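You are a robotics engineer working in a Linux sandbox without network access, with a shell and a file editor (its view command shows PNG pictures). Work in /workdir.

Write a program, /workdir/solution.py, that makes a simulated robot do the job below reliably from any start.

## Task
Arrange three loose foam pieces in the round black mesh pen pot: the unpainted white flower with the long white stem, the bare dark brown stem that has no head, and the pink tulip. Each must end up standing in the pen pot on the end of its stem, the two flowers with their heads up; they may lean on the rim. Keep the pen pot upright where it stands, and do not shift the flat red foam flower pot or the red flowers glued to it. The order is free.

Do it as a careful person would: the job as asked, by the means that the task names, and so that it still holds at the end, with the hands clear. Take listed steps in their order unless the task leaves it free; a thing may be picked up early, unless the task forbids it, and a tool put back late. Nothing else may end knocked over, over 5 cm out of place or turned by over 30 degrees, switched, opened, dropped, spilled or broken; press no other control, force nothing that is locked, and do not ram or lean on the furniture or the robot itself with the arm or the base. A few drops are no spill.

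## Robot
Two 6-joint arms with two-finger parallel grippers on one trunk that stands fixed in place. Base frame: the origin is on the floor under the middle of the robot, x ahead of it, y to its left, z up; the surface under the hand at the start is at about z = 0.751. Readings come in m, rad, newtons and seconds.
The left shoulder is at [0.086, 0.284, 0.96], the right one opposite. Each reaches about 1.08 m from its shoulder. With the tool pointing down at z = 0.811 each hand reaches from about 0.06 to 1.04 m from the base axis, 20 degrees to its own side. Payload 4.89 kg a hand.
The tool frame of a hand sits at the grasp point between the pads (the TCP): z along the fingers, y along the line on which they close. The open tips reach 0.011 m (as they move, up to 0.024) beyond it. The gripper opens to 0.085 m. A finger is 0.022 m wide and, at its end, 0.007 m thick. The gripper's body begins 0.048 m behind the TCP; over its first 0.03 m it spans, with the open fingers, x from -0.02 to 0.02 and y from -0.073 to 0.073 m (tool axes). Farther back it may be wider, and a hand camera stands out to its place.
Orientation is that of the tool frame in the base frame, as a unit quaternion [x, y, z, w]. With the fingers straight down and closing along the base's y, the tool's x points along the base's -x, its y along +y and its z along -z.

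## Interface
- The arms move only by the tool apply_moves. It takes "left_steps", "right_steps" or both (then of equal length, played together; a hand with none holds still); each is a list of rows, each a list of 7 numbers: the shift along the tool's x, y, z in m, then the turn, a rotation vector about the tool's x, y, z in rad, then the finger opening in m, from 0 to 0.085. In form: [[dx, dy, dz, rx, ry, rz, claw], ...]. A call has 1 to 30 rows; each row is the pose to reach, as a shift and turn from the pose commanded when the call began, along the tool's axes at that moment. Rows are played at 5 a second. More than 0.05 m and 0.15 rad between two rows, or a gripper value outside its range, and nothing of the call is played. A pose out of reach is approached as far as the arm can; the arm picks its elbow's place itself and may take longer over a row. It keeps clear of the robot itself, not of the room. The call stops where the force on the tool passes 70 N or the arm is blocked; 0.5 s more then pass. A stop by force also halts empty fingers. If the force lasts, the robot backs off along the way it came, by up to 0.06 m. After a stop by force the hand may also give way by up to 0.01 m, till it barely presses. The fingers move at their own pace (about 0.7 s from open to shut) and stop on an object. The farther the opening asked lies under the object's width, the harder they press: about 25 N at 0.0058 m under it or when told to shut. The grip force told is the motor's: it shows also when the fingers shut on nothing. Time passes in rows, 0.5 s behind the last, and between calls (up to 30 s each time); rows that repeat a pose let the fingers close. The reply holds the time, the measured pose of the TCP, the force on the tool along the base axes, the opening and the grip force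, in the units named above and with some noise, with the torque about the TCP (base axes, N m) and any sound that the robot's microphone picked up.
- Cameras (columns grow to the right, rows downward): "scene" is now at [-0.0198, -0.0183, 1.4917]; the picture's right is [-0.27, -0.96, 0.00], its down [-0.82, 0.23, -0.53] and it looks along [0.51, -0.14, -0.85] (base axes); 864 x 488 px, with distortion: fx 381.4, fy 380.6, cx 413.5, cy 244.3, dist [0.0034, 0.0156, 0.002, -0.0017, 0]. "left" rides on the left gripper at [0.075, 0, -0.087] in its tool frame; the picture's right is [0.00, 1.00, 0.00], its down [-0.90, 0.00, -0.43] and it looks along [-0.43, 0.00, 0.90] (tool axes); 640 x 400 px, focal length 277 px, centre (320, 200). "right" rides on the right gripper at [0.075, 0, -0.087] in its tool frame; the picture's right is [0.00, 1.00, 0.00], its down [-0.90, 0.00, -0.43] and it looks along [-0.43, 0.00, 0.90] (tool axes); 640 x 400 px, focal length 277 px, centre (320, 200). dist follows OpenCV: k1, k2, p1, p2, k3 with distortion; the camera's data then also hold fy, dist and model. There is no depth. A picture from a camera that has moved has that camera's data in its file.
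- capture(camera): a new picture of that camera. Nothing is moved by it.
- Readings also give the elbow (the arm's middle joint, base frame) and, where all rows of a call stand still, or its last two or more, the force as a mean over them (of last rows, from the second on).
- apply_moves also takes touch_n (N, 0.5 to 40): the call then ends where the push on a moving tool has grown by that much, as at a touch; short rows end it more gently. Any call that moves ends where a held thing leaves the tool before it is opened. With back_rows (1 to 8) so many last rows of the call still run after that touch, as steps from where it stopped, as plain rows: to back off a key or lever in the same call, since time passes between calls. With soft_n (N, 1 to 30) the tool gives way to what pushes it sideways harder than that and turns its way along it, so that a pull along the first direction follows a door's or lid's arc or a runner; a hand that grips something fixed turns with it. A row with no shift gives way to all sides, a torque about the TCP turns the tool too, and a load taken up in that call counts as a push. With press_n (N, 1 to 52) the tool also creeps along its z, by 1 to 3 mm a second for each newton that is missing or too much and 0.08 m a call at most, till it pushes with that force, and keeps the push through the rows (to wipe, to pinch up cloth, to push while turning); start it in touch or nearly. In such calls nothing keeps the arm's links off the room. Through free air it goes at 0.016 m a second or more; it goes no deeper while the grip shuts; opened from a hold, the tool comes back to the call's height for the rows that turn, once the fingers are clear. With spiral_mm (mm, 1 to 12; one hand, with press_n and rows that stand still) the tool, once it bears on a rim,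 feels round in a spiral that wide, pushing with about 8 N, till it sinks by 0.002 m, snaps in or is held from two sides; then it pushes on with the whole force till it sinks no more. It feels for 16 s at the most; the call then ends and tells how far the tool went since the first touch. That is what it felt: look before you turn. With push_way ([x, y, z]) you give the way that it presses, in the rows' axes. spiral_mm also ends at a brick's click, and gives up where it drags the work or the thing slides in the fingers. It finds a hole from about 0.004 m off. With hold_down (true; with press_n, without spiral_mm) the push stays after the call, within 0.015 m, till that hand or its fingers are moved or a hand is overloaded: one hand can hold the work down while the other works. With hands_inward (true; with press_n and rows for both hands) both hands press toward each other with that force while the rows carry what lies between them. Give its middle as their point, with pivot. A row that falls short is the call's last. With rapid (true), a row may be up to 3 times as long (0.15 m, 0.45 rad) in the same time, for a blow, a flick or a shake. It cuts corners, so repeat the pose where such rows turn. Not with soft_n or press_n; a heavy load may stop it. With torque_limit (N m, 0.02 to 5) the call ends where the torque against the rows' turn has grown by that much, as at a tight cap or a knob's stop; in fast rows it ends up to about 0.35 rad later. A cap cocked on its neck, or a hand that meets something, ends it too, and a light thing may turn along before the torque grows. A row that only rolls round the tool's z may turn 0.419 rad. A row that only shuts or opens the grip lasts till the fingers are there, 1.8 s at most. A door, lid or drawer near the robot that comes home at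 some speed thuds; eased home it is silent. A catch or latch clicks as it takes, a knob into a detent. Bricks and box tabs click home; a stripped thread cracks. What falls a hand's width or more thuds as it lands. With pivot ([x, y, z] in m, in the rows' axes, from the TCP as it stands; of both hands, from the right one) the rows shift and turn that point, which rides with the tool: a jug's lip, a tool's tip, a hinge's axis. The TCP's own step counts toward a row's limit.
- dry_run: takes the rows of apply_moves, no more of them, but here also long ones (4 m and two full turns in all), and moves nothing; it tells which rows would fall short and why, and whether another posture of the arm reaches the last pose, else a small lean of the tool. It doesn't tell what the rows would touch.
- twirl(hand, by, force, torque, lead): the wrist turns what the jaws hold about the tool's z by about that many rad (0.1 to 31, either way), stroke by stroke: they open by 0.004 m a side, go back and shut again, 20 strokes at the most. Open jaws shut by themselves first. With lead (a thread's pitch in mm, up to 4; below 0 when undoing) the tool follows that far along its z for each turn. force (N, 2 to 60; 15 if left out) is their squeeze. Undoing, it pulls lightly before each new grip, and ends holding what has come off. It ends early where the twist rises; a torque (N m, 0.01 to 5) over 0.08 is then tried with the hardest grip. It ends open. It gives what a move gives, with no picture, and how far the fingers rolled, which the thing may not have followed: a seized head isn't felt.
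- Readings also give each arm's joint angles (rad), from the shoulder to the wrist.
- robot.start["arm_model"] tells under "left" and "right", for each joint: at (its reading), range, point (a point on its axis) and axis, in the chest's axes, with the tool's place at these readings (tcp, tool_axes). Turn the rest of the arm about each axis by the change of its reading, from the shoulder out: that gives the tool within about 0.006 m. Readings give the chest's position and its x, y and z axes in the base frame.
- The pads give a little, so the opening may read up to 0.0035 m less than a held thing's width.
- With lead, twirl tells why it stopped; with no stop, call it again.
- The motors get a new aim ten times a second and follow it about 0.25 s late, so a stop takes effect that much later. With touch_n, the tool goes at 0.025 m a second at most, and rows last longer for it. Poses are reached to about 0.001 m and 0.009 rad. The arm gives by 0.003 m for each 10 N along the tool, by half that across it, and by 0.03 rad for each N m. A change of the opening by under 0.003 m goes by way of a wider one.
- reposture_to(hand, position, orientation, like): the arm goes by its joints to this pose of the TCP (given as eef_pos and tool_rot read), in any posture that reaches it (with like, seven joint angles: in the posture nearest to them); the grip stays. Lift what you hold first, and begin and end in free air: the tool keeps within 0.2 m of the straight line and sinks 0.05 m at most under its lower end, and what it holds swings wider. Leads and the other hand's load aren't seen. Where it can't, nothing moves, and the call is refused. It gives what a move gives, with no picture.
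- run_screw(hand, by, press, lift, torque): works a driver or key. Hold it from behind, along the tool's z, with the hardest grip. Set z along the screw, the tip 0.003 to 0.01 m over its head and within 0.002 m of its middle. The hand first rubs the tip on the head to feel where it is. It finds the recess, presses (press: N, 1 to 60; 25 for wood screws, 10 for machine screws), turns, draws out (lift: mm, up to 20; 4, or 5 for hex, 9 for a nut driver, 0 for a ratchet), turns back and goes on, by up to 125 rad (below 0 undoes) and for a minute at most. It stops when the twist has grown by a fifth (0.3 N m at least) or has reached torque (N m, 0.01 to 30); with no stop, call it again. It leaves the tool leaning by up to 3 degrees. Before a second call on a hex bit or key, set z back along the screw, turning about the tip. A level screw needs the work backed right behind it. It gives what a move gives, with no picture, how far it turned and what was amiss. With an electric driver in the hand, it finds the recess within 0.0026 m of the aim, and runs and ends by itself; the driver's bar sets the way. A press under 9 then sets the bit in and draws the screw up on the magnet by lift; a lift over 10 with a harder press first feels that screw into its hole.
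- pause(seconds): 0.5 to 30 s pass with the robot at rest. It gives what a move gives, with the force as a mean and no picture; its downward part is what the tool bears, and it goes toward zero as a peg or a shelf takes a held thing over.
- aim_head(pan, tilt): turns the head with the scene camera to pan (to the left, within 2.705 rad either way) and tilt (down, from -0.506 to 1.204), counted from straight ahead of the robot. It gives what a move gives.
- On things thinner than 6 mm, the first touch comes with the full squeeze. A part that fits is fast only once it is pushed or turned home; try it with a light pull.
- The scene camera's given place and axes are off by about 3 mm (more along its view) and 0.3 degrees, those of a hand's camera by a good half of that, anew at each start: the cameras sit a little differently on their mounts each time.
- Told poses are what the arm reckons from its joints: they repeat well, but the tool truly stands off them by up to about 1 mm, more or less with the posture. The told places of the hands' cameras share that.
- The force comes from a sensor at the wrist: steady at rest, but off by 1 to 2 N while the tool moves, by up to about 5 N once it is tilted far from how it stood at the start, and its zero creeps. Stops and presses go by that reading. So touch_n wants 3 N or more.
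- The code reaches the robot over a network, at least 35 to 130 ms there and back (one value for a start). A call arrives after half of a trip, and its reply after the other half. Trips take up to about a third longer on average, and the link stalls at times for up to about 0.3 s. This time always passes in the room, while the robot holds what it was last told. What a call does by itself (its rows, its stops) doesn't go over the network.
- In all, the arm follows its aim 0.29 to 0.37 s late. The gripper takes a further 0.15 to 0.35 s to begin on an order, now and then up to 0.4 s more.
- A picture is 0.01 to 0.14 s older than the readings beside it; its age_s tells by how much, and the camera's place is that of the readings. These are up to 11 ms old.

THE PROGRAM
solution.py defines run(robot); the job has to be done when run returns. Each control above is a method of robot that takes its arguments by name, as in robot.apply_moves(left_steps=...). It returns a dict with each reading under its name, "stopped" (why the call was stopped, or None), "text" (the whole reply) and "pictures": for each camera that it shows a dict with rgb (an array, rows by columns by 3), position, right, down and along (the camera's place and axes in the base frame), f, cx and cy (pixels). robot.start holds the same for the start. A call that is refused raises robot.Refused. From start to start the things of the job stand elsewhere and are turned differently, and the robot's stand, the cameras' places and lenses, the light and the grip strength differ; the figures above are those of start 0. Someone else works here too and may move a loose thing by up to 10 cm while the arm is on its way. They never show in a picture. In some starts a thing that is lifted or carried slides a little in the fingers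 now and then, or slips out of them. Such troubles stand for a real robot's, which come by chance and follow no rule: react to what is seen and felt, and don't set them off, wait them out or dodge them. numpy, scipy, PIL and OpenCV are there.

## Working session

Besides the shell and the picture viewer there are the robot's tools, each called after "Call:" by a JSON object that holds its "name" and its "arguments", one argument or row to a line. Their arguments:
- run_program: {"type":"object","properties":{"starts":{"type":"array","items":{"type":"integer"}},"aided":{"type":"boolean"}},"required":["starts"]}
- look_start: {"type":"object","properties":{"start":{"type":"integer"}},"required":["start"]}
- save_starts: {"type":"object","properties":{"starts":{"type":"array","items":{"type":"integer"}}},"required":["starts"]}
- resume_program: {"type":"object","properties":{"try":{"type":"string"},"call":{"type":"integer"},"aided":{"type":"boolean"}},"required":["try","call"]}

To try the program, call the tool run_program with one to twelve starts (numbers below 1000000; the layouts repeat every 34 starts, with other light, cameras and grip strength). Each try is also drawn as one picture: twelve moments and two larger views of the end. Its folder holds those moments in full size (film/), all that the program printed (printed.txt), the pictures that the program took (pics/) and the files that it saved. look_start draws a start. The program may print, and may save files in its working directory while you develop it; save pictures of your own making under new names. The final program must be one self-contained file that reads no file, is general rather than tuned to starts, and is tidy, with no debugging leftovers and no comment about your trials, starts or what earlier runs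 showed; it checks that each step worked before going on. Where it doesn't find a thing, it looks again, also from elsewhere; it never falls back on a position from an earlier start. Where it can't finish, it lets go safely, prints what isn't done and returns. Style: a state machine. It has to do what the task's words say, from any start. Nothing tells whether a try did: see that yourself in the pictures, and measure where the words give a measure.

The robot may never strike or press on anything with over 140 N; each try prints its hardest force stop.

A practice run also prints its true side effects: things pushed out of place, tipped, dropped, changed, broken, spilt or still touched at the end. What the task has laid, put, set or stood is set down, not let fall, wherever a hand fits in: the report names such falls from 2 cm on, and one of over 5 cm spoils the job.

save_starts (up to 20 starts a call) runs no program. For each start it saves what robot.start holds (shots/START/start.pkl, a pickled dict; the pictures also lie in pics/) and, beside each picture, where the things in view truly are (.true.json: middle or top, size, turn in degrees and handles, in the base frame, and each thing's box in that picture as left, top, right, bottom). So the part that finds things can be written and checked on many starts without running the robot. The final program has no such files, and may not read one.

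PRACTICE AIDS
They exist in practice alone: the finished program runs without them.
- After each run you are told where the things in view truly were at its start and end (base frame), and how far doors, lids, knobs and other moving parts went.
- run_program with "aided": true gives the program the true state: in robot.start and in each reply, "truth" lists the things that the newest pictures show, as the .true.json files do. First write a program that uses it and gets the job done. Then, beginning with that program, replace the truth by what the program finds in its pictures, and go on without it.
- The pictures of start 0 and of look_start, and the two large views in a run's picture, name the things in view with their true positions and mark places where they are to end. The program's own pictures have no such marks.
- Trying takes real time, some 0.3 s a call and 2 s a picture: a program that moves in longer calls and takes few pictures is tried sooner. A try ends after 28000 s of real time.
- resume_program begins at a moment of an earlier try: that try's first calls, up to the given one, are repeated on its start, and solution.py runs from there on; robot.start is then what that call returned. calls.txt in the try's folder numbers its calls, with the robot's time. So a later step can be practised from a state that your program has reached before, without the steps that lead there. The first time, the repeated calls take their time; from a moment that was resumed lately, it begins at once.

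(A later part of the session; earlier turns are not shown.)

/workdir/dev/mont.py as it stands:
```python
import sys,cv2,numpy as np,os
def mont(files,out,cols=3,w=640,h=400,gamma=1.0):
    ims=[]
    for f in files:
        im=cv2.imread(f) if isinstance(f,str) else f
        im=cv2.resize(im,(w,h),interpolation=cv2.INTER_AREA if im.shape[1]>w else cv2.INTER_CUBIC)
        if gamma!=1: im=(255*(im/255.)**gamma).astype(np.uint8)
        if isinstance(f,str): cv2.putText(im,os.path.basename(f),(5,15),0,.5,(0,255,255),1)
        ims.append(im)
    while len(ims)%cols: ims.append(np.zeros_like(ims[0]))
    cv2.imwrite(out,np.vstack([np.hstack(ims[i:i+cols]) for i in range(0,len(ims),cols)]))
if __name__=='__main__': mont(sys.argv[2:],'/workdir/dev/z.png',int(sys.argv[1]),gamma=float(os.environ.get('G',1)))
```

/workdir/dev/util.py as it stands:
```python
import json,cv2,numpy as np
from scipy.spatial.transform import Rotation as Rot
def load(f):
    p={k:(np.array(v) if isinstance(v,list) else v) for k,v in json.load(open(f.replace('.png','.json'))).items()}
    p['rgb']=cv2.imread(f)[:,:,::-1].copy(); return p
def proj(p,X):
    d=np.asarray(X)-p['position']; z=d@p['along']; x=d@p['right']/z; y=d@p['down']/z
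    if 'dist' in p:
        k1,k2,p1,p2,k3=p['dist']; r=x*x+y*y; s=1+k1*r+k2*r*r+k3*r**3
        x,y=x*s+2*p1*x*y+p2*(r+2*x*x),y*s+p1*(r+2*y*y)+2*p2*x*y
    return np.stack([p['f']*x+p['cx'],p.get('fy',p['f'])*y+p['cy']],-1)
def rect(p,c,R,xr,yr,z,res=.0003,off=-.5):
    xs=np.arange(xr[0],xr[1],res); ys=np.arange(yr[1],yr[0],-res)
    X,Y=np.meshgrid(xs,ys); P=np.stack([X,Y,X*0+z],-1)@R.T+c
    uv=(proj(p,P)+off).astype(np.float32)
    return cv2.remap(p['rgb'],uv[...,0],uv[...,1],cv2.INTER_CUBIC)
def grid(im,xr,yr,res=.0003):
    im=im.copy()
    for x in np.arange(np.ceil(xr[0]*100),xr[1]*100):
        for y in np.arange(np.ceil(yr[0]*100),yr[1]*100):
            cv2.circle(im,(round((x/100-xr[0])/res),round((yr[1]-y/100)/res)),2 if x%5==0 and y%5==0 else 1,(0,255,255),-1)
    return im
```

```bash
cd /workdir/dev; cat p3_arms.py p4_plan.py
```

```text
# -------------------------------------------------------------------------- arms

HAND_CAMERA = pose_of(rotation(-0.444 * Y) @ rotation(np.pi / 2 * Z), (0.075, 0, -0.087))
JOINT_LIMITS = np.array([(-1.9, 1.7), (-0.75, 1.5), (0.35, 2.72), (-1.0, 4.6), (0.35, 2.79),
                         (-2.96, 2.96)])
MAST = Balls(np.linspace((-0.08, 0, 0.8), (-0.06, 0, 1.5), 8), np.full(8, 0.1))


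class Setback(Exception):
    """A step did not work; the message says how."""


def fingertip(opening):
    """How far the fingers reach beyond the TCP."""
    return np.sqrt(0.057 ** 2 - (opening / 2 - 0.005) ** 2) - 0.033


def hand_balls(opening):
    """The gripper and its camera in the tool frame."""
    half, tip = opening / 2, fingertip(opening)
    finger = [(x, half + 0.0035, tip - back, 0.006)
              for x, back in product((-0.006, 0.006), (0.005, 0.017, 0.029))]
    finger += [(0, half + 0.013, tip - 0.045, 0.015), (0, half / 2 + 0.03, -0.042, 0.02),
               (0, 0.047, -0.07, 0.023)]
    balls = np.array([(x, side * y, z, radius) for x, y, z, radius in finger for side in (1, -1)]
                     + [(0, 0, -0.09, 0.04), (0, 0, -0.13, 0.045), (0, 0, -0.175, 0.045),
                        (0.08, 0, -0.098, 0.032), (0.055, 0, -0.13, 0.025)])
    return Balls(balls[:, :3], balls[:, 3])


class Arm:
    """One arm: its kinematics, its latest readings and its motions."""

    SHOULDER, FOREARM, WRIST = slice(0, 10), slice(10, 18), slice(18, 21)
    RADII = np.array([0.08] * 3 + [0.088] + [0.062] * 5 + [0.088]
                     + [0.07] + [0.05] * 6 + [0.056] + [0.05, 0.064, 0.064])

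    def __init__(self, robot, side):
        self.robot, self.side = robot, side
        self.mirror = np.array([1, 1 if side == "right" else -1, 1])
        model = robot.start["arm_model"][side]
        points, hinge = np.array(model["point"]), np.array(model["axis"][1])
        in_plane = points - np.outer(points @ hinge, hinge)
        self.base = (points[0] + robot.start["chest position"]) * self.mirror
        self.upper, self.fore = norm(in_plane[3] - in_plane[0]), norm(in_plane[4] - in_plane[3])
        self.offset = abs((points[5] - points[0]) @ hinge)
        self.knuckle, self.hand = np.abs(model["axis"][5:] @ (model["tcp"] - points[5]))
        self.rest = self.chain(np.array([-0.85, 0.0, 1.8, 1.8, np.pi / 2, 0.0]))[0]
        self.claw = WIDE_OPEN
        self.load = None
        self._note(robot.start)

    def _note(self, reply):
        self.tool = pose_of(Rotation.from_quat(reply[f"{self.side}_tool_rot"]).as_matrix(),
                            reply[f"{self.side}_eef_pos"])
        self.opening = reply[f"{self.side}_opening"]
        self.squeeze = reply[f"{self.side}_finger_force"]

    def joints(self, tools):
        """Joint angles, elbow up, for each tool pose; a pose out of reach breaks a limit."""
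        x, z, place = (tools[..., :3, column] * self.mirror for column in (0, 2, 3))
        wrist = place - self.hand * z - self.base
        swing = np.arctan2(wrist[..., 1], wrist[..., 0]) - np.arcsin(
            np.minimum(self.offset / norm(wrist[..., :2], axis=-1), 1))
        ahead, inward = heading(swing), heading(swing + np.pi / 2)
        link = unit(np.cross(z, inward))
        end = wrist - self.knuckle * link
        out, up = dot(end, ahead), end[..., 2]
        elbow = np.arccos(np.clip((out ** 2 + up ** 2 - self.upper ** 2 - self.fore ** 2)
                                  / (2 * self.upper * self.fore), -1, 1))
        lift = np.arctan2(out, up) - np.arctan2(self.fore * np.sin(elbow),
                                                self.upper + self.fore * np.cos(elbow))
        pitch = (lift + elbow + np.arctan2(link[..., 2], dot(link, ahead)) + 1.3) % (2 * np.pi) - 1.3
        yaw = np.arccos(np.clip(dot(z, inward), -1, 1))
        roll = np.arctan2(-dot(x, np.cross(z, link)), -dot(x, link))
        return np.stack([swing, lift, elbow, pitch, yaw, roll], -1)

    def chain(self, joints):
        """The tool pose and the arm's links for each set of joint angles."""
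        swing, lift, elbow, pitch, yaw, roll = np.moveaxis(joints[..., None], -2, 0)
        ahead, inward = heading(swing[..., 0]), heading(swing[..., 0] + np.pi / 2)
        upper, fore, link = (ahead * np.sin(angle) + Z * np.cos(angle)
                             for angle in (lift, lift + elbow, lift + elbow - pitch + np.pi / 2))
        z = np.cross(inward, link) * np.sin(yaw) + inward * np.cos(yaw)
        x = -link * np.cos(roll) - np.cross(z, link) * np.sin(roll)
        base, aside = self.base + 0 * ahead, self.offset * inward
        bend = base + self.upper * upper
        end = bend + self.fore * fore
        wrist = end + aside + self.knuckle * link
        centres = np.stack([*np.linspace(base - 0.12 * Z, base, 3),
                            *np.linspace(base + aside, bend + aside, 7), *np.linspace(bend, end, 8),
                            end + aside / 2, end + aside, wrist], -2)
        x, z, place = (v * self.mirror for v in (x, z, wrist + self.hand * z))
        return (pose_of(np.stack([x, np.cross(z, x), z], -1), place),
                Balls(centres * self.mirror, self.RADII))

    def body(self, tool=None):
        tool = self.tool if tool is None else tool
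        return Balls.union([self.chain(self.joints(tool))[1], hand_balls(self.opening).at(tool)])

    def _play(self, rows, **guard):
        reply = self.robot.apply_moves(**{f"{self.side}_steps": np.asarray(rows).tolist()}, **guard)
        self._note(reply)
        return reply["stopped"]

    def follow(self, path, tolerance=0.008, **guard):
        """Move through a finely spaced path, and check that its end was reached."""
        while len(path):
            steps = inv(self.tool) @ path[:29]
            turns = turn_of(steps)
            count = max(np.cumprod(norm(turns, axis=1) < 2.3).sum(), 1)
            rows = np.c_[steps[:, :3, 3], turns, [self.claw] * len(steps)][:count]
            stopped = self._play([*rows, rows[-1]], **guard)
            if self.load is not None and not self.holds():
                raise Setback("it slipped out of the fingers")
            miss = inv(self.tool) @ path[count - 1]
            if norm(miss[:3, 3]) > tolerance or norm(turn_of(miss)) > 0.06:
                raise Setback(f"the {self.side} arm stopped short ({stopped or 'held up'})")
            path = path[count:]

    def set_fingers(self, opening):
        self.claw = float(opening)
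        self._play([[0, 0, 0, 0, 0, 0, self.claw]] * 3)

    def holds(self):
        return self.squeeze > 2 and self.opening > 0.006


# ---------------------------------------------------------------------- planning

FREE_AIR = CLUTTER_TOP + 0.015      # hands and loads travel above this height
PICK_PLAY = 0.014                   # how much wider than the stem the fingers come down
RELEASE_OPENING = 0.036
GRIP_STYLES = [(0.6, False), (0.45, False), (0.75, False), (0.3, False),    # (tilt, camera
               (0.4, True), (0.25, True), (0.1, False), (0.1, True)]        # toward the top)
UPRIGHT_STYLES = [(0.0, False), (0.0, True)]

Pick = namedtuple("Pick", "arm grip station symmetry")
Stand = namedtuple("Stand", "score way hover deep halfway leaning")
Plan = namedtuple("Plan", "score pick stand")
NO_PLAN = Plan(-0.05, None, None)


class Status(Enum):
    LOOSE = auto()
    UNCHECKED = auto()
    STANDING = auto()


@dataclass(eq=False)
class Piece:
    shape: Shape
    pose: np.ndarray = None
    status: Status = Status.LOOSE
    handled: bool = False
    setbacks: int = 0
    false_leads: list = field(default_factory=list)

    def balls(self):
        return self.shape.balls.at(self.pose)

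    def leeway(self):
        """The slide and turn by which a measured pose may be off; the table keeps it level."""
        askew = abs(self.pose[2, 2]) < 0.99999
        return (0.002, 0.0015, 0.0015 * askew), (0.05 * askew, 0.01 * askew, 0.01)


def grip_on(shape, station, face, tilt, turned):
    """The tool pose in the shape's frame that pinches the stem with the fingertips.

    The fingers slant toward the foot, so they point downward once the piece is upright.
    """
    along, normal = shape.tangent(station), face * Z
    z = -normal * np.cos(tilt) - along * np.sin(tilt)
    x = normal * np.sin(tilt) - along * np.cos(tilt)
    corner = shape.middle(station) - (shape.thickness / 2 - 0.0015) * normal
    place = corner - fingertip(shape.width(station)) * z + FINGER_HALF_WIDTH * x
    return pose_of(np.c_[x, np.cross(z, x), z], place) @ FLIPS[int(turned)]


def pick_tools(piece, grip):
    """Tool poses for a pick: in free air, just short of the piece, on it, and lifted."""
    on = piece.pose @ grip
    normal = -np.sign(grip[2, 2]) * piece.pose[:3, 2]
    near = shift(0.03 * normal) @ on
    high = shift(0.03 * normal + max(FREE_AIR + 0.015 - near[2, 3], 0) * Z) @ near
    lifted = shift(max(FREE_AIR + 0.01 - piece.balls().lowest(), 0.02) * Z) @ on
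    return np.array([high, near, on, lifted])


def backed_off(tools):
    return shift(0.01 * Z) @ tools @ shift(-0.07 * Z)


def stands_in(pot, shape, others, toward=0.0, within=np.pi, count=1000):
    """Random ways to lower a shape upright into the pot and lean it on the rim.

    Each follows a chord of the pot: the foot goes to one end, the stem leans on the other.
    """
    radius = shape.width(shape.stations[10]) / 2
    reach = POT_INSIDE - radius - 0.003
    way, twist = toward + RANDOM.uniform(-within, within, count), RANDOM.normal(0, 0.4, count)
    lane = RANDOM.uniform(-0.92, 0.92, count) * reach
    half = np.sqrt(reach ** 2 - lane ** 2)
    entry = half * RANDOM.uniform(-0.6, 0.2, count)
    lean = np.arctan2(2 * half, POT_RIM - POT_FLOOR)

    def poses(along, height, tilt):
        foot = np.stack([along, lane, np.full(count, height - TABLE)], -1)
        turn = rotation(np.outer(tilt, Y)) @ rotation(np.outer(twist, Z))
        return pose_of(rotation(np.outer(way, Z)), pot) @ pose_of(turn, foot) @ shape.stance()

    descent = [poses(entry, height, 0 * lean)
               for height in np.linspace(POT_RIM + 0.035, POT_FLOOR + 0.018, 4)]
    halfway = poses((entry - half) / 2, POT_FLOOR + 0.012, lean / 2)
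    leaning = poses(-half, POT_FLOOR + 0.006, lean)
    gap = POT_INSIDE - radius - np.hypot(entry, lane)
    for step in (leaning, halfway, *descent):
        free = gap > -0.003
        gap[free] = np.minimum(gap[free], shape.balls.at(step[free]).gap(others))
    score = 1.5 * np.minimum(gap, 0.005) + 0.02 * lean - 0.002 * np.abs(twist)
    chosen = [index for index in np.argsort(-score)[:count // 5] if gap[index] > -0.003]
    return Stand(*(column[chosen] for column in (score, way, descent[0], descent[-1], halfway, leaning)))


class World:
    """What is known of the table and the arms, and the motions that it leaves room for."""

    def __init__(self, robot):
        self.arms = [Arm(robot, side) for side in SIDES]
        self.pieces = [Piece(shape) for shape in (TULIP, WHITE_FLOWER, BROWN_STEM)]
        self.pot = None

    def other(self, arm):
        return self.arms[arm is self.arms[0]]

    def nearer_arm(self, place):
        return self.arms[int(place[1] < 0)]

    def move_pot(self, place):
        """Note the pot's place; what stands in it goes along with a real move."""
        for piece in self.pieces:
            if piece.status is not Status.LOOSE and norm(place - self.pot) > 0.003:
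                piece.pose = shift(place - self.pot) @ piece.pose
        self.pot = place

    def stands(self, piece):
        if piece.pose is None:
            return False
        foot = lower_end(piece.shape, piece.pose)[0]
        return (norm((foot - self.pot)[:2]) < POT_OUTSIDE and foot[2] < POT_FLOOR + 0.02
                and unit(piece.pose[:3, 3] - foot)[2] > 0.65)

    def waiting(self):
        """The pieces still to stand; first those that leaning flowers would overhang."""
        loose = [piece for piece in self.pieces if piece.status is Status.LOOSE]
        return sorted(loose, key=lambda piece: (
            0.2 if piece.pose is None else min(norm(piece.pose[:3, 3] - self.pot), 0.2)))

    @contextmanager
    def supposing(self):
        """Inside this block the arms count as parked; poses given to pieces are undone after it."""
        poses, tools = [piece.pose for piece in self.pieces], [arm.tool for arm in self.arms]
        for arm in self.arms:
            arm.tool = arm.rest
        try:
            yield
        finally:
            for piece, pose in zip(self.pieces, poses):
                piece.pose = pose
            for arm, tool in zip(self.arms, tools):
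                arm.tool = tool

    def things(self, but=None):
        known = [piece.balls() for piece in self.pieces if piece.pose is not None and piece is not but]
        return Balls.union(known + [MAST])

    def room(self, arm, tools, opening, floor, margin, load=None, but=None, reserved=()):
        """For each tool pose, the least clearance beyond the margins; below zero is too tight."""
        joints = arm.joints(tools)
        room = 0.1 * np.minimum(joints - JOINT_LIMITS[:, 0], JOINT_LIMITS[:, 1] - joints).min(-1)
        near = room > -0.02
        links, hand = arm.chain(joints[near])[1], hand_balls(opening)
        hand = (hand if load is None else Balls.union([hand, load])).at(tools[near])
        shoulder, forearm, wrist = (links.part(part) for part in (Arm.SHOULDER, Arm.FOREARM, Arm.WRIST))
        outer, other, things = Balls.union([forearm, wrist]), self.other(arm), self.things(but)
        robot = [MAST, other.body(), *reserved] + ([other.load.at(other.tool)] if other.load else [])
        gaps = [room[near], hand.lowest() - floor, outer.lowest() - FREE_AIR,
                Balls.union([links, hand]).gap(Balls.union(robot)) - 0.03,
                hand.gap(Balls.union([shoulder, forearm])) - 0.01, wrist.gap(shoulder) - 0.015,
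                hand.gap(things) - margin, outer.gap(things) - 0.025]
        if self.pot is not None:
            gaps.append(hand.gap_to_pot(self.pot) - margin)
        room[near] = np.min(gaps, 0)
        return room

    def room_to_travel(self, arm, tools, reserved=()):
        return self.room(arm, tools, arm.opening, FREE_AIR, 0.02, arm.load, reserved=reserved)

    def route(self, arm, goal):
        """A clear path to the goal: straight if that will do, else ever more arched."""
        ends = np.array([arm.tool, goal])
        (first, last), (here, there) = arm.joints(ends), ends[:, :3, 3]
        tight = np.minimum(self.room_to_travel(arm, ends), 0) - 0.002
        share = (1 - np.cos(np.linspace(0, np.pi, 60)))[:, None] / 2
        arch = np.abs(np.sin(np.pi * share))
        for attempt in range(400):
            wild = min(attempt / 100, 1)
            pace = share ** np.exp(RANDOM.normal(0, 0.5 * wild, 6))
            tools = arm.chain(first + pace * (last - first) + arch * RANDOM.normal(0, 0.4 * wild, 6))[0]
            swung = RANDOM.uniform(0, wild ** 2)
            detour = wild * (RANDOM.normal(0, 0.08, 3) + RANDOM.uniform(0, 0.25) * Z)
            tools[:, :3, 3] = (swung * tools[:, :3, 3] + (1 - swung) * (here + share * (there - here))
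                               + arch ** 0.7 * detour)
            steps = inv(tools[:-1]) @ tools[1:]
            rows = np.maximum(norm(steps[:, :3, 3], axis=1) / 0.04, norm(turn_of(steps), axis=1) / 0.11)
            gone = np.r_[0, np.cumsum(rows)]
            needed = np.minimum(tight[0] + 0.004 * gone, tight[1] + 0.004 * (gone[-1] - gone))
            smooth = np.abs(np.diff(arm.joints(tools), axis=0)).max() < 0.5
            if smooth and (self.room_to_travel(arm, tools) >= np.minimum(needed, 0)).all():
                marks = np.linspace(0, gone[-1], int(gone[-1]) + 2)[1:]
                index, rest = np.divmod(np.interp(marks, gone, np.arange(60)) - 1e-9, 1)
                index, rest = index.astype(int), rest[:, None]
                return tools[index] @ pose_of(rotation(rest * turn_of(steps[index])),
                                              rest * steps[index, :3, 3])
        raise Setback(f"the {arm.side} arm has no clear way")

    def viewpoints(self, arm, points, axis, elevations, reserved=()):
        """Two tool poses whose camera shows the points from different sides of the axis."""
        count, target = 2500, (points.min(0) + points.max(0)) / 2
        around, roll = RANDOM.uniform(-np.pi, np.pi, (2, count))
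        elevation, distance = RANDOM.uniform(*elevations, count), 0.24 + RANDOM.exponential(0.08, count)
        gaze = (rotation(np.outer(around, Z)) @ rotation(np.outer(elevation + np.pi / 2, Y))
                @ rotation(np.outer(roll, Z)))
        cameras = pose_of(gaze @ rotation(-0.2 * X), target - distance[:, None] * gaze[:, :, 2])
        cameras = cameras[self.room_to_travel(arm, cameras @ inv(HAND_CAMERA), reserved) > 0.008][:500]
        if len(cameras) < 2:
            raise Setback(f"the {arm.side} hand has no room to look")
        tools, eyes = cameras @ inv(HAND_CAMERA), cameras[:, :3, 3]
        rays = unit(carry(inv(cameras), points))
        shown = (np.abs(rays[..., :2]) < rays[..., 2:] * (1.05, 0.65)).all(-1)
        shown &= ~blocked(rays, hand_balls(arm.opening).at(inv(HAND_CAMERA)))
        shown &= ~blocked(rays, self.other(arm).body().at(inv(cameras)))
        merit = shown.mean(1) - 0.8 * norm(eyes - target, axis=1)
        sides, joints = unit(np.cross(eyes - target, axis)), arm.joints(tools)
        pairs = merit[:, None] + merit + np.minimum(np.abs(np.cross(sides, axis) @ sides.T), 0.85)
        pairs -= 0.06 * (np.abs(joints - arm.joints(arm.tool)).max(1)[:, None]
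                         + np.abs(joints[:, None] - joints).max(2))
        return tools[list(np.unravel_index(np.argmax(pairs), pairs.shape))]

    def best_stand(self, piece, pick, stands):
        """The one of the stands that suits this arm and grip best, or None."""
        arm = pick.arm
        poses = np.array([stands.hover, stands.deep, stands.halfway, stands.leaning]) @ pick.symmetry
        tools = np.concatenate([poses @ pick.grip, backed_off(poses[-1:] @ pick.grip)])
        joints = arm.joints(tools)
        room = self.room(arm, tools, RELEASE_OPENING, POT_RIM - 0.008, 0.004, but=piece).min(0)
        usable = (room > 0) & (np.ptp(joints, axis=0).max(1) < 1.5)
        if not usable.any():
            return None
        from_own_side = tools[0, :, 1, 2] * arm.mirror[1]
        score = stands.score + 0.3 * np.minimum(room, 0.015) + 0.005 * from_own_side
        best = np.argmax(np.where(usable, score, -np.inf))
        return Stand(score[best], stands.way[best], *poses[:, best])

    def plan_stand(self, piece, pick, toward):
        """Where in the pot the piece goes as it sits in the fingers, leaning about that way."""
        for within, count in ((0.2, 1000), (np.pi, 3000)):
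            stands = stands_in(self.pot, piece.shape, self.things(but=piece), toward, within, count)
            stand = self.best_stand(piece, pick, stands)
            if stand:
                return stand
        return None

    def picks(self, piece, stations, styles):
        """The ways to take the piece up that there is room for, as (merit, pick), best first."""
        shape, found = piece.shape, []
        ways = [(0.001 * (rank + 2 * place), symmetry @ grip_on(shape, station, face, *style),
                 station * symmetry[0, 0], symmetry)
                for symmetry, face, (place, station), (rank, style)
                in product(shape.symmetries, (1, -1), enumerate(stations), enumerate(styles))]
        tools = np.stack([pick_tools(piece, grip) for _, grip, _, _ in ways], 1)
        opening = shape.width(stations[0]) + PICK_PLAY
        for arm in self.arms:
            room = self.room(arm, tools, opening, TABLE - 0.02, 0.008, but=piece).min(0)
            usable = (room > 0) & (np.ptp(arm.joints(tools), axis=0).max(1) < 1.5)
            stretch = norm(backed_off(tools[2])[:, :3, 3] - arm.base * arm.mirror, axis=1)
            merit = 0.3 * np.minimum(room, 0.015) - 0.01 * stretch
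            merit += RANDOM.normal(0, 0.0007 * piece.setbacks, len(ways))
            found += [(merit[index] - ways[index][0], Pick(arm, *ways[index][1:]))
                      for index in np.flatnonzero(usable)]
        return sorted(found, key=lambda entry: -entry[0])

    def best_plan(self, piece, picks, **sampling):
        stands = stands_in(self.pot, piece.shape, self.things(but=piece), **sampling)
        best = NO_PLAN
        for number, (merit, pick) in enumerate(picks):
            if best.pick and number >= 10:
                break
            stand = self.best_stand(piece, pick, stands)
            if stand and merit + stand.score > best.score:
                best = Plan(merit + stand.score, pick, stand)
        return best

    def plan(self, piece):
        """How to take and stand the piece so that the pieces after it find room too."""
        later = [other for other in self.waiting() if other is not piece and other.pose is not None]
        picks = self.picks(piece, piece.shape.grips, GRIP_STYLES)
        plans = [self.best_plan(piece, picks, toward=way, within=np.pi / 12, count=250)
                 for way in np.linspace(0, 2 * np.pi, 12, endpoint=False)]

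        def outlook(plan):
            total = plan.score
            with self.supposing():
                piece.pose = plan.stand.leaning
                for other in later:
                    plan = self.best_plan(other, self.picks(other, other.shape.grips, GRIP_STYLES))
                    total += plan.score
                    other.pose = plan.stand.leaning if plan.pick else other.pose
            return total

        return max((plan for plan in plans if plan.pick), key=outlook, default=NO_PLAN)

    def plan_shift(self, piece, view):
        """A pick for a piece that lies awkwardly, and a handier pose on the bare table for it."""
        shape, count = piece.shape, 600
        face = FLIPS[0 if piece.pose[2, 2] > 0 else 2]
        moves = np.c_[RANDOM.uniform((0, -0.2), (0.15, 0.2), (count, 2)), np.zeros(count)]
        places = np.r_[piece.pose[:2, 3], TABLE + shape.thickness / 2] + sorted(moves, key=norm)
        poses = pose_of(rotation(np.outer(RANDOM.uniform(-np.pi, np.pi, count), Z)), places) @ face
        laid = shape.balls.at(poses)
        vacated = norm(laid.centres[:, :, None] - piece.balls().centres, axis=-1).min(-1) < 0.02
        bare = (vacated | (view.cue_at(laid.centres, WOOD) > 0.3)).all(1)
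        poses = poses[bare & (laid.gap_to_pot(self.pot) > 0.05)
                      & (laid.gap(self.things(but=piece)) > 0.03)]
        picks = self.picks(piece, sorted(shape.stations[3:-1:2], key=abs), UPRIGHT_STYLES)
        for pose in poses[:60]:
            with self.supposing():
                piece.pose = pose
                movers = [pick for _, pick in picks if self.room(
                    pick.arm, pick_tools(piece, pick.grip), RELEASE_OPENING, TABLE - 0.02, 0.008,
                    but=piece).min() > 0.003]
                onward = self.picks(piece, shape.grips[:1], GRIP_STYLES[:1]) if movers else []
                if onward and self.best_plan(piece, onward).pick:
                    return movers[0], pose
        raise Setback("it lies where neither hand can take it")
```

```bash
cd /workdir/dev; cat p5_job.py; cat tracing.txt; cat build.sh; cat dbg.py
```

```text
# ----------------------------------------------------------------- state machine

WORK_AREA = (np.array([0.5, 0, TABLE]), 0.68)    # centre and radius of what the hands reach
SQUEEZE = (9, 14, 23)                            # N: least, wanted, most that foam bears
GRIP_STIFFNESS = 4800                            # N for each m under the width
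TOUCH = 5                                        # N
SETBACKS_A_PIECE, SETBACKS_IN_ALL = 10, 28


class State(Enum):
    PREPARE = auto()
    FIND_POT = auto()
    SURVEY = auto()
    SEARCH = auto()
    INSPECT = auto()
    APPROACH = auto()
    GRIP = auto()
    CARRY = auto()
    AIM = auto()
    LOWER = auto()
    RELEASE = auto()
    LAY_DOWN = auto()
    VERIFY = auto()
    RECOVER = auto()
    FINISH = auto()
    DONE = auto()


class Job:
    """Each state is the method of its name; it returns the next state or raises Setback."""

    def __init__(self, robot):
        self.robot, self.world = robot, World(robot)
        self.mount_errors = {"scene": np.zeros(3)}
        self.setbacks = 0
        self.piece = self.pick = self.stand = self.bed = self.overview = None
        self.views = []

    def run(self):
        state = State.PREPARE
        while state is not State.DONE:
            try:
                state = getattr(self, state.name.lower())()
            except (Setback, self.robot.Refused) as trouble:
                print(f"{state.name}{f' ({self.piece.shape.name})' if self.piece else ''}: {trouble}")
                self.setbacks += 1
                if self.piece:
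                    self.piece.setbacks += 1
                state = State.RECOVER if self.setbacks < SETBACKS_IN_ALL else State.FINISH

    # States

    def prepare(self):
        for arm in self.world.arms:
            self.mount_errors[arm.side] = find_mount_error(self.robot.start["pictures"][arm.side], arm.tool)
        self.robot.aim_head(pan=0.0, tilt=1.0)
        return State.FIND_POT

    def find_pot(self):
        """Sight the pot from afar, then measure its place from close by."""
        self.park(*self.world.arms)
        for view, centre, radius in self.outlooks():
            for guess in sight_pot(view, centre, radius)[:2]:
                views = self.look_twice(self.world.nearer_arm(guess), pot_points(guess), Z, (0.85, 1.2))
                place = find_pot_near(views, guess)
                if place is not None:
                    self.world.move_pot(place)
                    return State.SURVEY
                self.park(*self.world.arms)
        raise Setback("the pen pot is not to be seen")

    def survey(self):
        """See where things lie now, and choose the next piece."""
        world = self.world
        if any(piece.status is Status.UNCHECKED for piece in world.pieces):
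            return State.VERIFY
        hopeful = [piece for piece in world.waiting() if piece.setbacks < SETBACKS_A_PIECE]
        if not hopeful:
            return State.FINISH
        self.park(*world.arms)
        self.overview = self.look("scene")
        for piece in hopeful:
            areas = [WORK_AREA] if piece.pose is None else [(piece.pose[:3, 3], 0.03), WORK_AREA]
            for area in areas:
                seen = find_lying([self.overview], piece.shape, *area, piece.handled, piece.false_leads)
                if seen.rating > RECOGNISED:
                    break
            piece.pose = seen.pose if seen.rating > GLIMPSED else None
        self.piece = next(piece for piece in world.waiting() if piece in hopeful)
        place = find_pot_near([self.overview], world.pot)
        if place is not None and norm(place - world.pot) > 0.02:
            self.find_pot()
        return State.SEARCH if self.piece.pose is None else State.INSPECT

    def search(self):
        """Look from elsewhere for a piece that the survey did not show."""
        piece = self.piece
        for view, centre, radius in self.outlooks():
            seen = find_lying([view], piece.shape, centre, radius, True, piece.false_leads)
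            if seen.rating > RECOGNISED:
                piece.pose = seen.pose
                self.park(*self.world.arms)
                return State.INSPECT
        if piece.handled:
            self.suspect_in_pot(piece)
        raise Setback("it is not to be seen on the table")

    def inspect(self):
        """Measure the piece's pose with a hand camera."""
        piece = self.piece
        place, axis = piece.pose[:3, 3], piece.pose[:3, 0]
        self.views = self.look_twice(self.world.nearer_arm(place), piece.balls().centres, axis, (0.95, 1.4))
        seen = find_lying(self.views, piece.shape, place, 0.14, piece.handled or piece.pose[2, 2] < 0)
        if seen.rating < RECOGNISED:
            piece.false_leads.append(piece.pose)
            piece.pose = None
            raise Setback("a closer look does not show it there")
        piece.pose = seen.pose
        return State.APPROACH

    def approach(self):
        """Plan the grip and bring the fingers over the stem, watching that it stays put."""
        world, piece = self.world, self.piece
        with world.supposing():
            (_, self.pick, self.stand), self.bed = world.plan(piece), piece.pose
            if self.pick is None:
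                self.pick, self.bed = world.plan_shift(piece, self.overview)
        arm = self.pick.arm
        self.park(world.other(arm))
        arm.set_fingers(piece.shape.width(self.pick.station) + PICK_PLAY)
        self.travel(arm, pick_tools(piece, self.pick.grip)[0])
        self.check_unmoved(arm, piece)
        arm.follow(between(arm.tool, pick_tools(piece, self.pick.grip)[1], 0.015))
        self.check_unmoved(arm, piece)
        return State.GRIP

    def grip(self):
        """Close on the stem with just enough force, and lift it."""
        piece, (arm, grip, station, _) = self.piece, self.pick
        _, _, on, lifted = pick_tools(piece, grip)
        arm.follow(between(arm.tool, on, 0.004), tolerance=0.003, touch_n=TOUCH)
        least, wanted, most = SQUEEZE
        width = piece.shape.width(station)
        arm.set_fingers(width - wanted / GRIP_STIFFNESS)
        for _ in range(3):
            if not least <= arm.squeeze <= most:
                arm.set_fingers(arm.claw - min((wanted - arm.squeeze) / GRIP_STIFFNESS, 0.0015))
        if not arm.holds() or abs(arm.opening - width) > 0.004:
            raise Setback("the fingers did not close on its stem")
        arm.load, piece.pose, piece.handled = piece.shape.balls.at(inv(grip)), None, True
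        arm.follow(between(arm.tool, lifted, 0.012))
        return State.CARRY if self.stand else State.LAY_DOWN

    def carry(self):
        """Bring the piece upright over the pot."""
        arm = self.pick.arm
        self.park(self.world.other(arm))
        self.stand = self.world.plan_stand(self.piece, self.pick, self.stand.way)
        if self.stand is None:
            raise Setback("there is no way into the pot with this grip")
        self.travel(arm, self.stand.hover @ self.pick.grip)
        return State.AIM

    def aim(self):
        """With the free hand's camera, measure the pot and how the piece sits in the fingers."""
        world, shape, stand = self.world, self.piece.shape, self.stand
        arm, grip, station, symmetry = self.pick
        ahead = [stand.deep @ grip, stand.leaning @ grip, backed_off(stand.leaning @ grip)]
        reserved = [arm.body(tool) for tool in ahead] + [shape.balls.at(stand.leaning)]
        points = np.r_[carry(stand.hover @ symmetry, shape.spine[:13:2]), pot_points(world.pot)]
        views = self.look_twice(world.other(arm), points, Z, (0.5, 1.0), reserved)
        self.measure_pot(views)
        views.append(self.look(arm.side))
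        for slack in (1, 4):
            pose = fit_held(views, shape, arm.tool @ inv(grip), station, slack)
            if rate_stalk(views, shape, pose) > 2 * STALK_SEEN:
                break
        if rate_stalk(views, shape, pose) < STALK_SEEN:
            raise Setback("it does not show clearly in the fingers")
        self.pick = self.pick._replace(grip=inv(pose) @ arm.tool)
        arm.load = shape.balls.at(inv(self.pick.grip))
        stand = world.plan_stand(self.piece, self.pick, stand.way)
        if stand is None:
            raise Setback("there is no way into the pot from here")
        self.stand = stand
        return State.LOWER

    def lower(self):
        """Lower the piece into the pot and lean it over to the rim."""
        arm, grip = self.pick.arm, self.pick.grip
        self.travel(arm, self.stand.hover @ grip)
        self.check_aim()
        arm.follow(between(arm.tool, self.stand.deep @ grip, 0.005), tolerance=0.004, touch_n=TOUCH)
        self.check_aim()
        arm.follow(through([arm.tool, self.stand.halfway @ grip, self.stand.leaning @ grip], 0.005),
                   touch_n=TOUCH)
        return State.RELEASE

    def release(self):
        arm, piece = self.pick.arm, self.piece
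        piece.status = Status.UNCHECKED
        self.let_go(arm, RELEASE_OPENING)
        arm.follow(between(arm.tool, backed_off(arm.tool), 0.01))
        return State.VERIFY

    def lay_down(self):
        """Lay the held piece on its bed: where it was taken from, or a handier place."""
        arm, piece = self.pick.arm, self.piece
        _, near, on, lifted = pick_tools(Piece(piece.shape, self.bed), self.pick.grip)
        self.travel(arm, lifted)
        arm.follow(between(arm.tool, near, 0.012))
        arm.follow(between(arm.tool, shift(0.001 * Z) @ on, 0.003), tolerance=0.018, touch_n=TOUCH)
        self.let_go(arm, arm.opening + PICK_PLAY)
        arm.follow(through([arm.tool, near, lifted], 0.015))
        piece.setbacks += 1
        return State.SURVEY

    def verify(self):
        """See whether each piece left in the pot stands on its floor with the top up."""
        world = self.world
        potted = [piece for piece in world.pieces if piece.status is not Status.LOOSE]
        observer = world.other(self.pick.arm)
        self.park(self.pick.arm)
        points = np.concatenate([piece.balls().centres[::3] for piece in potted] + [pot_points(world.pot)])
        views = self.look_twice(observer, points, Z, (0.75, 1.2))
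        self.measure_pot(views)
        for piece in potted:
            seen = find_standing(views, piece.shape, piece.pose, world.pot)
            piece.pose = seen.pose if seen.rating > RECOGNISED else None
            piece.status = Status.STANDING if world.stands(piece) else Status.LOOSE
        for piece in potted:
            if piece.status is Status.LOOSE and piece.pose is not None and piece.setbacks < SETBACKS_A_PIECE:
                print(f"The {piece.shape.name} does not stand properly and is taken up again.")
                self.piece, self.views = piece, views
                piece.setbacks += 1
                return State.APPROACH
        return State.SURVEY

    def recover(self):
        """Get both hands into free air and go on from what they hold."""
        world = self.world
        for arm in world.arms:
            if arm.load is not None and not arm.holds():
                arm.load = None
                if norm((arm.tool[:3, 3] - world.pot)[:2]) < 0.1 and arm.tool[2, 3] > POT_RIM:
                    self.suspect_in_pot(self.piece)
            self.withdraw(arm)
        if any(arm.load is not None for arm in world.arms):
            return State.CARRY if self.stand and self.piece.setbacks % 5 else State.LAY_DOWN
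        return State.FIND_POT if world.pot is None else State.SURVEY

    def finish(self):
        for arm in self.world.arms:
            for step in (self.withdraw, self.empty, self.park):
                try:
                    step(arm)
                except (Setback, self.robot.Refused) as trouble:
                    print(f"FINISH: {trouble}")
        undone = [piece.shape.name for piece in self.world.pieces if piece.status is not Status.STANDING]
        print(f"Not done. Not seen standing in the pen pot: {', '.join(undone)}." if undone
              else "All three pieces stand in the pen pot.")
        return State.DONE

    # Looking

    def look(self, camera):
        picture = self.robot.capture(camera=camera)["pictures"][camera]
        return View(picture, self.mount_errors[camera], Balls.union([arm.body() for arm in self.world.arms]))

    def look_twice(self, arm, points, axis, elevations, reserved=()):
        """Views of the points from two sides of the axis."""
        for retries in (2, 1, 0):
            try:
                views = []
                for tool in self.world.viewpoints(arm, points, axis, elevations, reserved):
                    self.travel(arm, tool)
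                    views.append(self.look(arm.side))
                return views
            except Setback:
                if not retries:
                    raise

    def outlooks(self):
        """Views of the table with the area that each covers: from the head, then the hands."""
        yield self.look("scene"), *WORK_AREA
        for across, ahead in ((-0.35, 0.45), (-0.05, 0.65), (0.05, 0.45), (0.4, 0.45)):
            centre = np.array([ahead, across, TABLE])
            arm = self.world.nearer_arm(centre)
            self.park(self.world.other(arm))
            ring = centre + 0.25 * heading(np.arange(12) * np.pi / 6)
            for view in self.look_twice(arm, ring, X, (1.0, 1.45)):
                yield view, centre, 0.35

    def measure_pot(self, views):
        place = find_pot_near(views, self.world.pot)
        if place is None:
            raise Setback("the pen pot does not show clearly")
        self.world.move_pot(place)

    def check_unmoved(self, arm, piece):
        """Confirm from the hand's present place that the piece has stayed, and refine its pose."""
        view, shape = self.look(arm.side), piece.shape
        pose = fit_piece(self.views + [view], shape, piece.pose, *piece.leeway(),
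                         shape.middle(self.pick.station))
        stalk, *ends = match_piece(view, shape, pose)
        if not stalk > STALK_SEEN or np.fmax.reduce(ends) < STALK_SEEN / 2:
            raise Setback("it has been moved")
        self.views.append(view)
        piece.pose = pose

    def check_aim(self):
        """Confirm that the pot has stayed and that the piece has not slid in the fingers."""
        shape, (arm, grip, station, _) = self.piece.shape, self.pick
        views = [self.look(self.world.other(arm).side), self.look(arm.side)]
        place = find_pot_near(views[:1], self.world.pot)
        if place is not None and norm(place - self.world.pot) > 0.006:
            raise Setback("the pen pot has moved")
        believed = arm.tool @ inv(grip)
        pose = fit_held(views, shape, believed, station, slack=2)
        gain = rate_outline(views, shape, pose) - rate_outline(views, shape, believed)
        if gain > 0.06 and norm(lower_end(shape, pose)[0] - lower_end(shape, believed)[0]) > 0.005:
            raise Setback("it has slid in the fingers")

    def suspect_in_pot(self, piece):
        """Have the pot checked for a piece that has gone missing."""
        leaning = pose_of(rotation(0.5 * Y), (-0.028, 0, POT_FLOOR + 0.004 - TABLE)) @ piece.shape.stance()
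        piece.pose = pose_of(rotation(RANDOM.uniform(-np.pi, np.pi) * Z), self.world.pot) @ leaning
        piece.status = Status.UNCHECKED

    # Moving

    def travel(self, arm, goal):
        arm.follow(self.world.route(arm, goal))

    def park(self, *arms):
        for arm in arms:
            if norm((arm.tool - arm.rest)[:3, 3]) > 0.02:
                self.travel(arm, arm.rest)
            if arm.claw < WIDE_OPEN and arm.load is None:
                arm.set_fingers(WIDE_OPEN)

    def let_go(self, arm, opening):
        """Ease the grip first, so that the piece settles between the fingers."""
        arm.load, self.piece.pose = None, arm.tool @ inv(self.pick.grip)
        arm.set_fingers(arm.opening + 0.005)
        arm.set_fingers(opening)

    def withdraw(self, arm):
        """Rise into free air, if the hand or its load is down among the things."""
        hand = hand_balls(arm.opening)
        lack = FREE_AIR - min(part.at(arm.tool).lowest() for part in (hand, arm.load or hand))
        if arm.load is None and arm.squeeze > 2:
            arm.set_fingers(arm.opening + PICK_PLAY)
        if lack > 0:
            arm.follow(between(arm.tool, shift((lack + 0.01) * Z) @ arm.tool, 0.012))

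    def empty(self, arm):
        if arm.load is not None:
            self.lay_down()


def run(robot):
    Job(robot).run()


# ---- development tracing (not part of the final program)
import pickle, time, functools
np.set_printoptions(precision=3, suppress=True, linewidth=220)
LOG = []; TRUE = {}; NPIC = [0]; CLOCK = [0]
NAMES = {"pink tulip": "foam tulip", "white flower": "unpainted foam flower", "brown stem": "foam stem"}
def _err(shape, pose):
    t = TRUE.get(NAMES[shape.name])
    if pose is None: return "None"
    s = f"at {pose[:3,3]} ax {pose[:3,0].round(2)} n {pose[:3,2].round(2)}"
    return s + (f" ERR {((pose[:3,3]-t['centre'])*1000).round(1)}" if t and 'centre' in t else "")
class Spy:
    def __init__(s, r): s.r = r; s.start = r.start; s.Refused = r.Refused; s.n = 0
    def __getattr__(s, k):
        def f(**kw):
            o = getattr(s.r, k)(**kw); s.n += 1; NPIC[0] = s.n
            for t in o.get("truth", []) or []: TRUE[t["name"]] = t
            if k == "apply_moves":
                h = "left" if "left_steps" in kw else "right"; CLOCK[0] = o["clock"]
                print(f"      #{s.n} {h[0]} {len(kw[h+'_steps'])} {o[h+'_eef_pos']} o {o[h+'_opening']} {o[h+'_finger_force']} F {o[h+'_contact_force']} q {o[h+'_joint angles']}", o["stopped"] or "", [l for l in o["text"].splitlines() if "sound" in l.lower() or "short" in l.lower()] or "")
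            return o
        return f
_vi = View.__init__
def _view(self, picture, mount_error=(0, 0, 0), body=None):
    _vi(self, picture, mount_error, body)
    self.id = NPIC[0]
    if body is not None:
        p = dict(picture); p["rgb"] = cv2.imencode(".png", np.asarray(p["rgb"], np.uint8))[1]
        LOG.append(("view", self.id, p, np.array(mount_error), tuple(body), {k: TRUE.get(k) for k in [*NAMES.values(), "pen pot"]}))
View.__init__ = _view
def _wrap(name):
    f = globals()[name]
    def g(views, *a, **k):
        t = time.process_time(); r = f(views, *a, **k); t = time.process_time() - t; ids = [v.id for v in views]
        if name == "find_pot_near":
            tr = TRUE.get("pen pot"); tr = tr and tr.get("centre", tr.get("top"))
            print("   ", name, ids, r, "" if r is None else np.array([match_pot(v, r) for v in views]), f"ERR {((r[:2]-tr[:2])*1000).round(1)}" if tr and r is not None else "")
            LOG.append((name, ids, None, a, k, r))
        else:
            pose = r.pose if isinstance(r, Sighting) else r
            print("   ", name, ids, a[0].name, f"{r.rating:.2f}" if isinstance(r, Sighting) else f"foot moved {((lower_end(a[0], r)[0]-lower_end(a[0], a[1])[0])*1000).round(1)} gain {rate_outline(views, a[0], r)-rate_outline(views, a[0], a[1]):.2f}", _err(a[0], pose),
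                  "" if pose is None else np.array([match_piece(v, a[0], pose) for v in views]).round(2).tolist(),
                  f"foot {((lower_end(a[0], pose)[0]-a[2])*1000).round()}" if name == "find_standing" and pose is not None else "", f"{t:.1f}s")
            LOG.append((name, ids, a[0].name, [tuple(x) if isinstance(x, Balls) else x for x in a[1:]], k, pose))
        return r
    globals()[name] = g
for _n in ("find_lying", "fit_held", "find_standing", "find_pot_near"): _wrap(_n)
def _state(name):
    f = getattr(Job, name)
    def g(self, *a):
        print(f"== {name} t={CLOCK[0]} cpu={time.process_time():.0f}")
        try: return f(self, *a)
        finally:
            if name == "check_unmoved":
                print("    ", _err(self.piece.shape, self.piece.pose), np.round(match_piece(self.views[-1], self.piece.shape, self.piece.pose), 2))
                LOG.append((name, [NPIC[0]], self.piece.shape.name, [], {}, self.piece.pose))
            if name in ("approach", "aim") and self.stand and self.pick:
                k = self.pick; print(f"    plan {k.arm.side} tilt {np.arccos(abs(k.grip[2,2])):.2f} A{int((k.symmetry@k.grip)[0,0]>0)} st {k.station} score {self.stand.score*1000:.1f} way {np.degrees(self.stand.way):.0f} lean at {self.stand.leaning[:3,3]}")
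            if name == "prepare": print(self.mount_errors)
    setattr(Job, name, g)
for _n in [s.name.lower() for s in State][:-1] + ["check_unmoved"]: _state(_n)
def run(robot):
    try: Job(Spy(robot)).run()
    finally: pickle.dump(LOG, open("log.pkl", "wb"))
cd /workdir/dev; cat p[1-5]_*.py > ../solution.py; [ "$1" = final ] || cat tracing.txt >> ../solution.py; python3 -c "import sys;sys.dont_write_bytecode=True;sys.path.insert(0,'..');import solution"; wc -l ../solution.py
import sys,glob,time,pickle,json,os
sys.path.insert(0,'/workdir/dev')
for _f in sorted(glob.glob('/workdir/dev/p[0-9]_*.py')): exec(compile(open(_f).read(),_f,'exec'))
from util import load,rect,grid
from mont import mont
np.set_printoptions(precision=3,suppress=True,linewidth=200)
def draw(im,view,shape,pose,col=(0,255,0),k=1):
    pts=shape.outline[0]
    for z,c in((1,col),(-1,(0,200,255))):
        u,v=view.pixels(carry(pose,pts+z*Z*shape.thickness/2))
        for a,b in zip(u,v): cv2.circle(im,(int(((a+.5)*k-.5)*16),int(((b+.5)*k-.5)*16)),10*k,c,-1,cv2.LINE_AA,4)
def drawpot(im,view,p,k=1):
    for h in(0,.098):
        u,v=view.pixels(p+heading(np.linspace(0,6.28,20))*.04+h*Z)
        for a,b in zip(u,v): cv2.circle(im,(int(((a+.5)*k-.5)*16),int(((b+.5)*k-.5)*16)),10*k,(255,0,255),-1,cv2.LINE_AA,4)
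RT=Rotation.from_matrix([[-0.9988, -0.016, 0.0459], [0.0329, -0.918, 0.3951], [0.0358, 0.3961, 0.9175]]).as_matrix()
def shot_truth(i):
    t={}
    for c in ['scene','left','right']:
        for a in json.load(open(f'/workdir/shots/{i}/pics/000_{c}.true.json'))['things']: t[a['name']]=a
    return truth_poses(t)
def truth_poses(t):
    o={}
    a=t['foam stem'];o[BROWN_STEM]=pose_of(rotation(np.radians(a['yaw'])*Z),a['centre'])@pose_of(rotation(-.044*Z))
    a=t['unpainted foam flower'];o[WHITE_FLOWER]=pose_of(rotation(np.radians(a['yaw']+90)*Z),a['centre'])
    o[TULIP]=pose_of(RT,t['foam tulip']['centre'])
    a=t.get('pen pot');o['pot']=None if a is None else np.r_[a.get('centre',a.get('top'))[:2],TABLE]
    return o
SH={s.name:s for s in(TULIP,WHITE_FLOWER,BROWN_STEM)}
TN={"pink tulip": "foam tulip", "white flower": "unpainted foam flower", "brown stem": "foam stem"}
class Log:
    def __init__(s,d):
        L=pickle.load(open(f'/workdir/runs/{d}/log.pkl','rb'));s.pics={e[1]:e for e in L if e[0]=='view'};s.ev=[e for e in L if e[0]!='view']
    def pic(s,i):
        p=dict(s.pics[i][2]);p['rgb']=cv2.imdecode(p['rgb'],1);return p
    def view(s,i):
        e=s.pics[i];v=View(s.pic(i),e[3],Balls(*e[4]));v.id=i;return v
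    def true(s,i,name):
        t=s.pics[i][5].get(TN.get(name,name));return None if not t else np.array(t.get('centre',t.get('top')))
    def overlay(s,i,items,crop=True,size=(480,400)):
        v=s.view(i);k=2;im=(255*(s.pic(i)['rgb'][...,::-1]/255)**.8).astype(np.uint8)
        im[np.isnan(v.cues[0])]//=np.array([1,2,2],np.uint8)
        im=cv2.resize(im,None,fx=k,fy=k,interpolation=cv2.INTER_CUBIC);P=[]
        for sh,pose in items:
            if pose is None: continue
            if sh is None: drawpot(im,v,pose,k);P.append(pot_points(pose))
            else: draw(im,v,sh,pose,k=k);P.append(carry(pose,sh.balls.centres))
        if crop and P:
            u,w=v.pixels(np.concatenate(P));H,W=im.shape[:2];u=np.clip(u*k,0,W);w=np.clip(w*k,0,H)
            h=min(max(np.ptp(w),np.ptp(u)*size[1]/size[0])+80,H);ww=h*size[0]/size[1]
            x0=int(np.clip((u.min()+u.max()-ww)/2,0,W-ww));y0=int(np.clip((w.min()+w.max()-h)/2,0,H-h));im=im[y0:y0+int(h),x0:x0+int(ww)]
        im=cv2.resize(im,size,interpolation=cv2.INTER_AREA);cv2.putText(im,str(i),(5,15),0,.5,(0,255,255),1);return im
```

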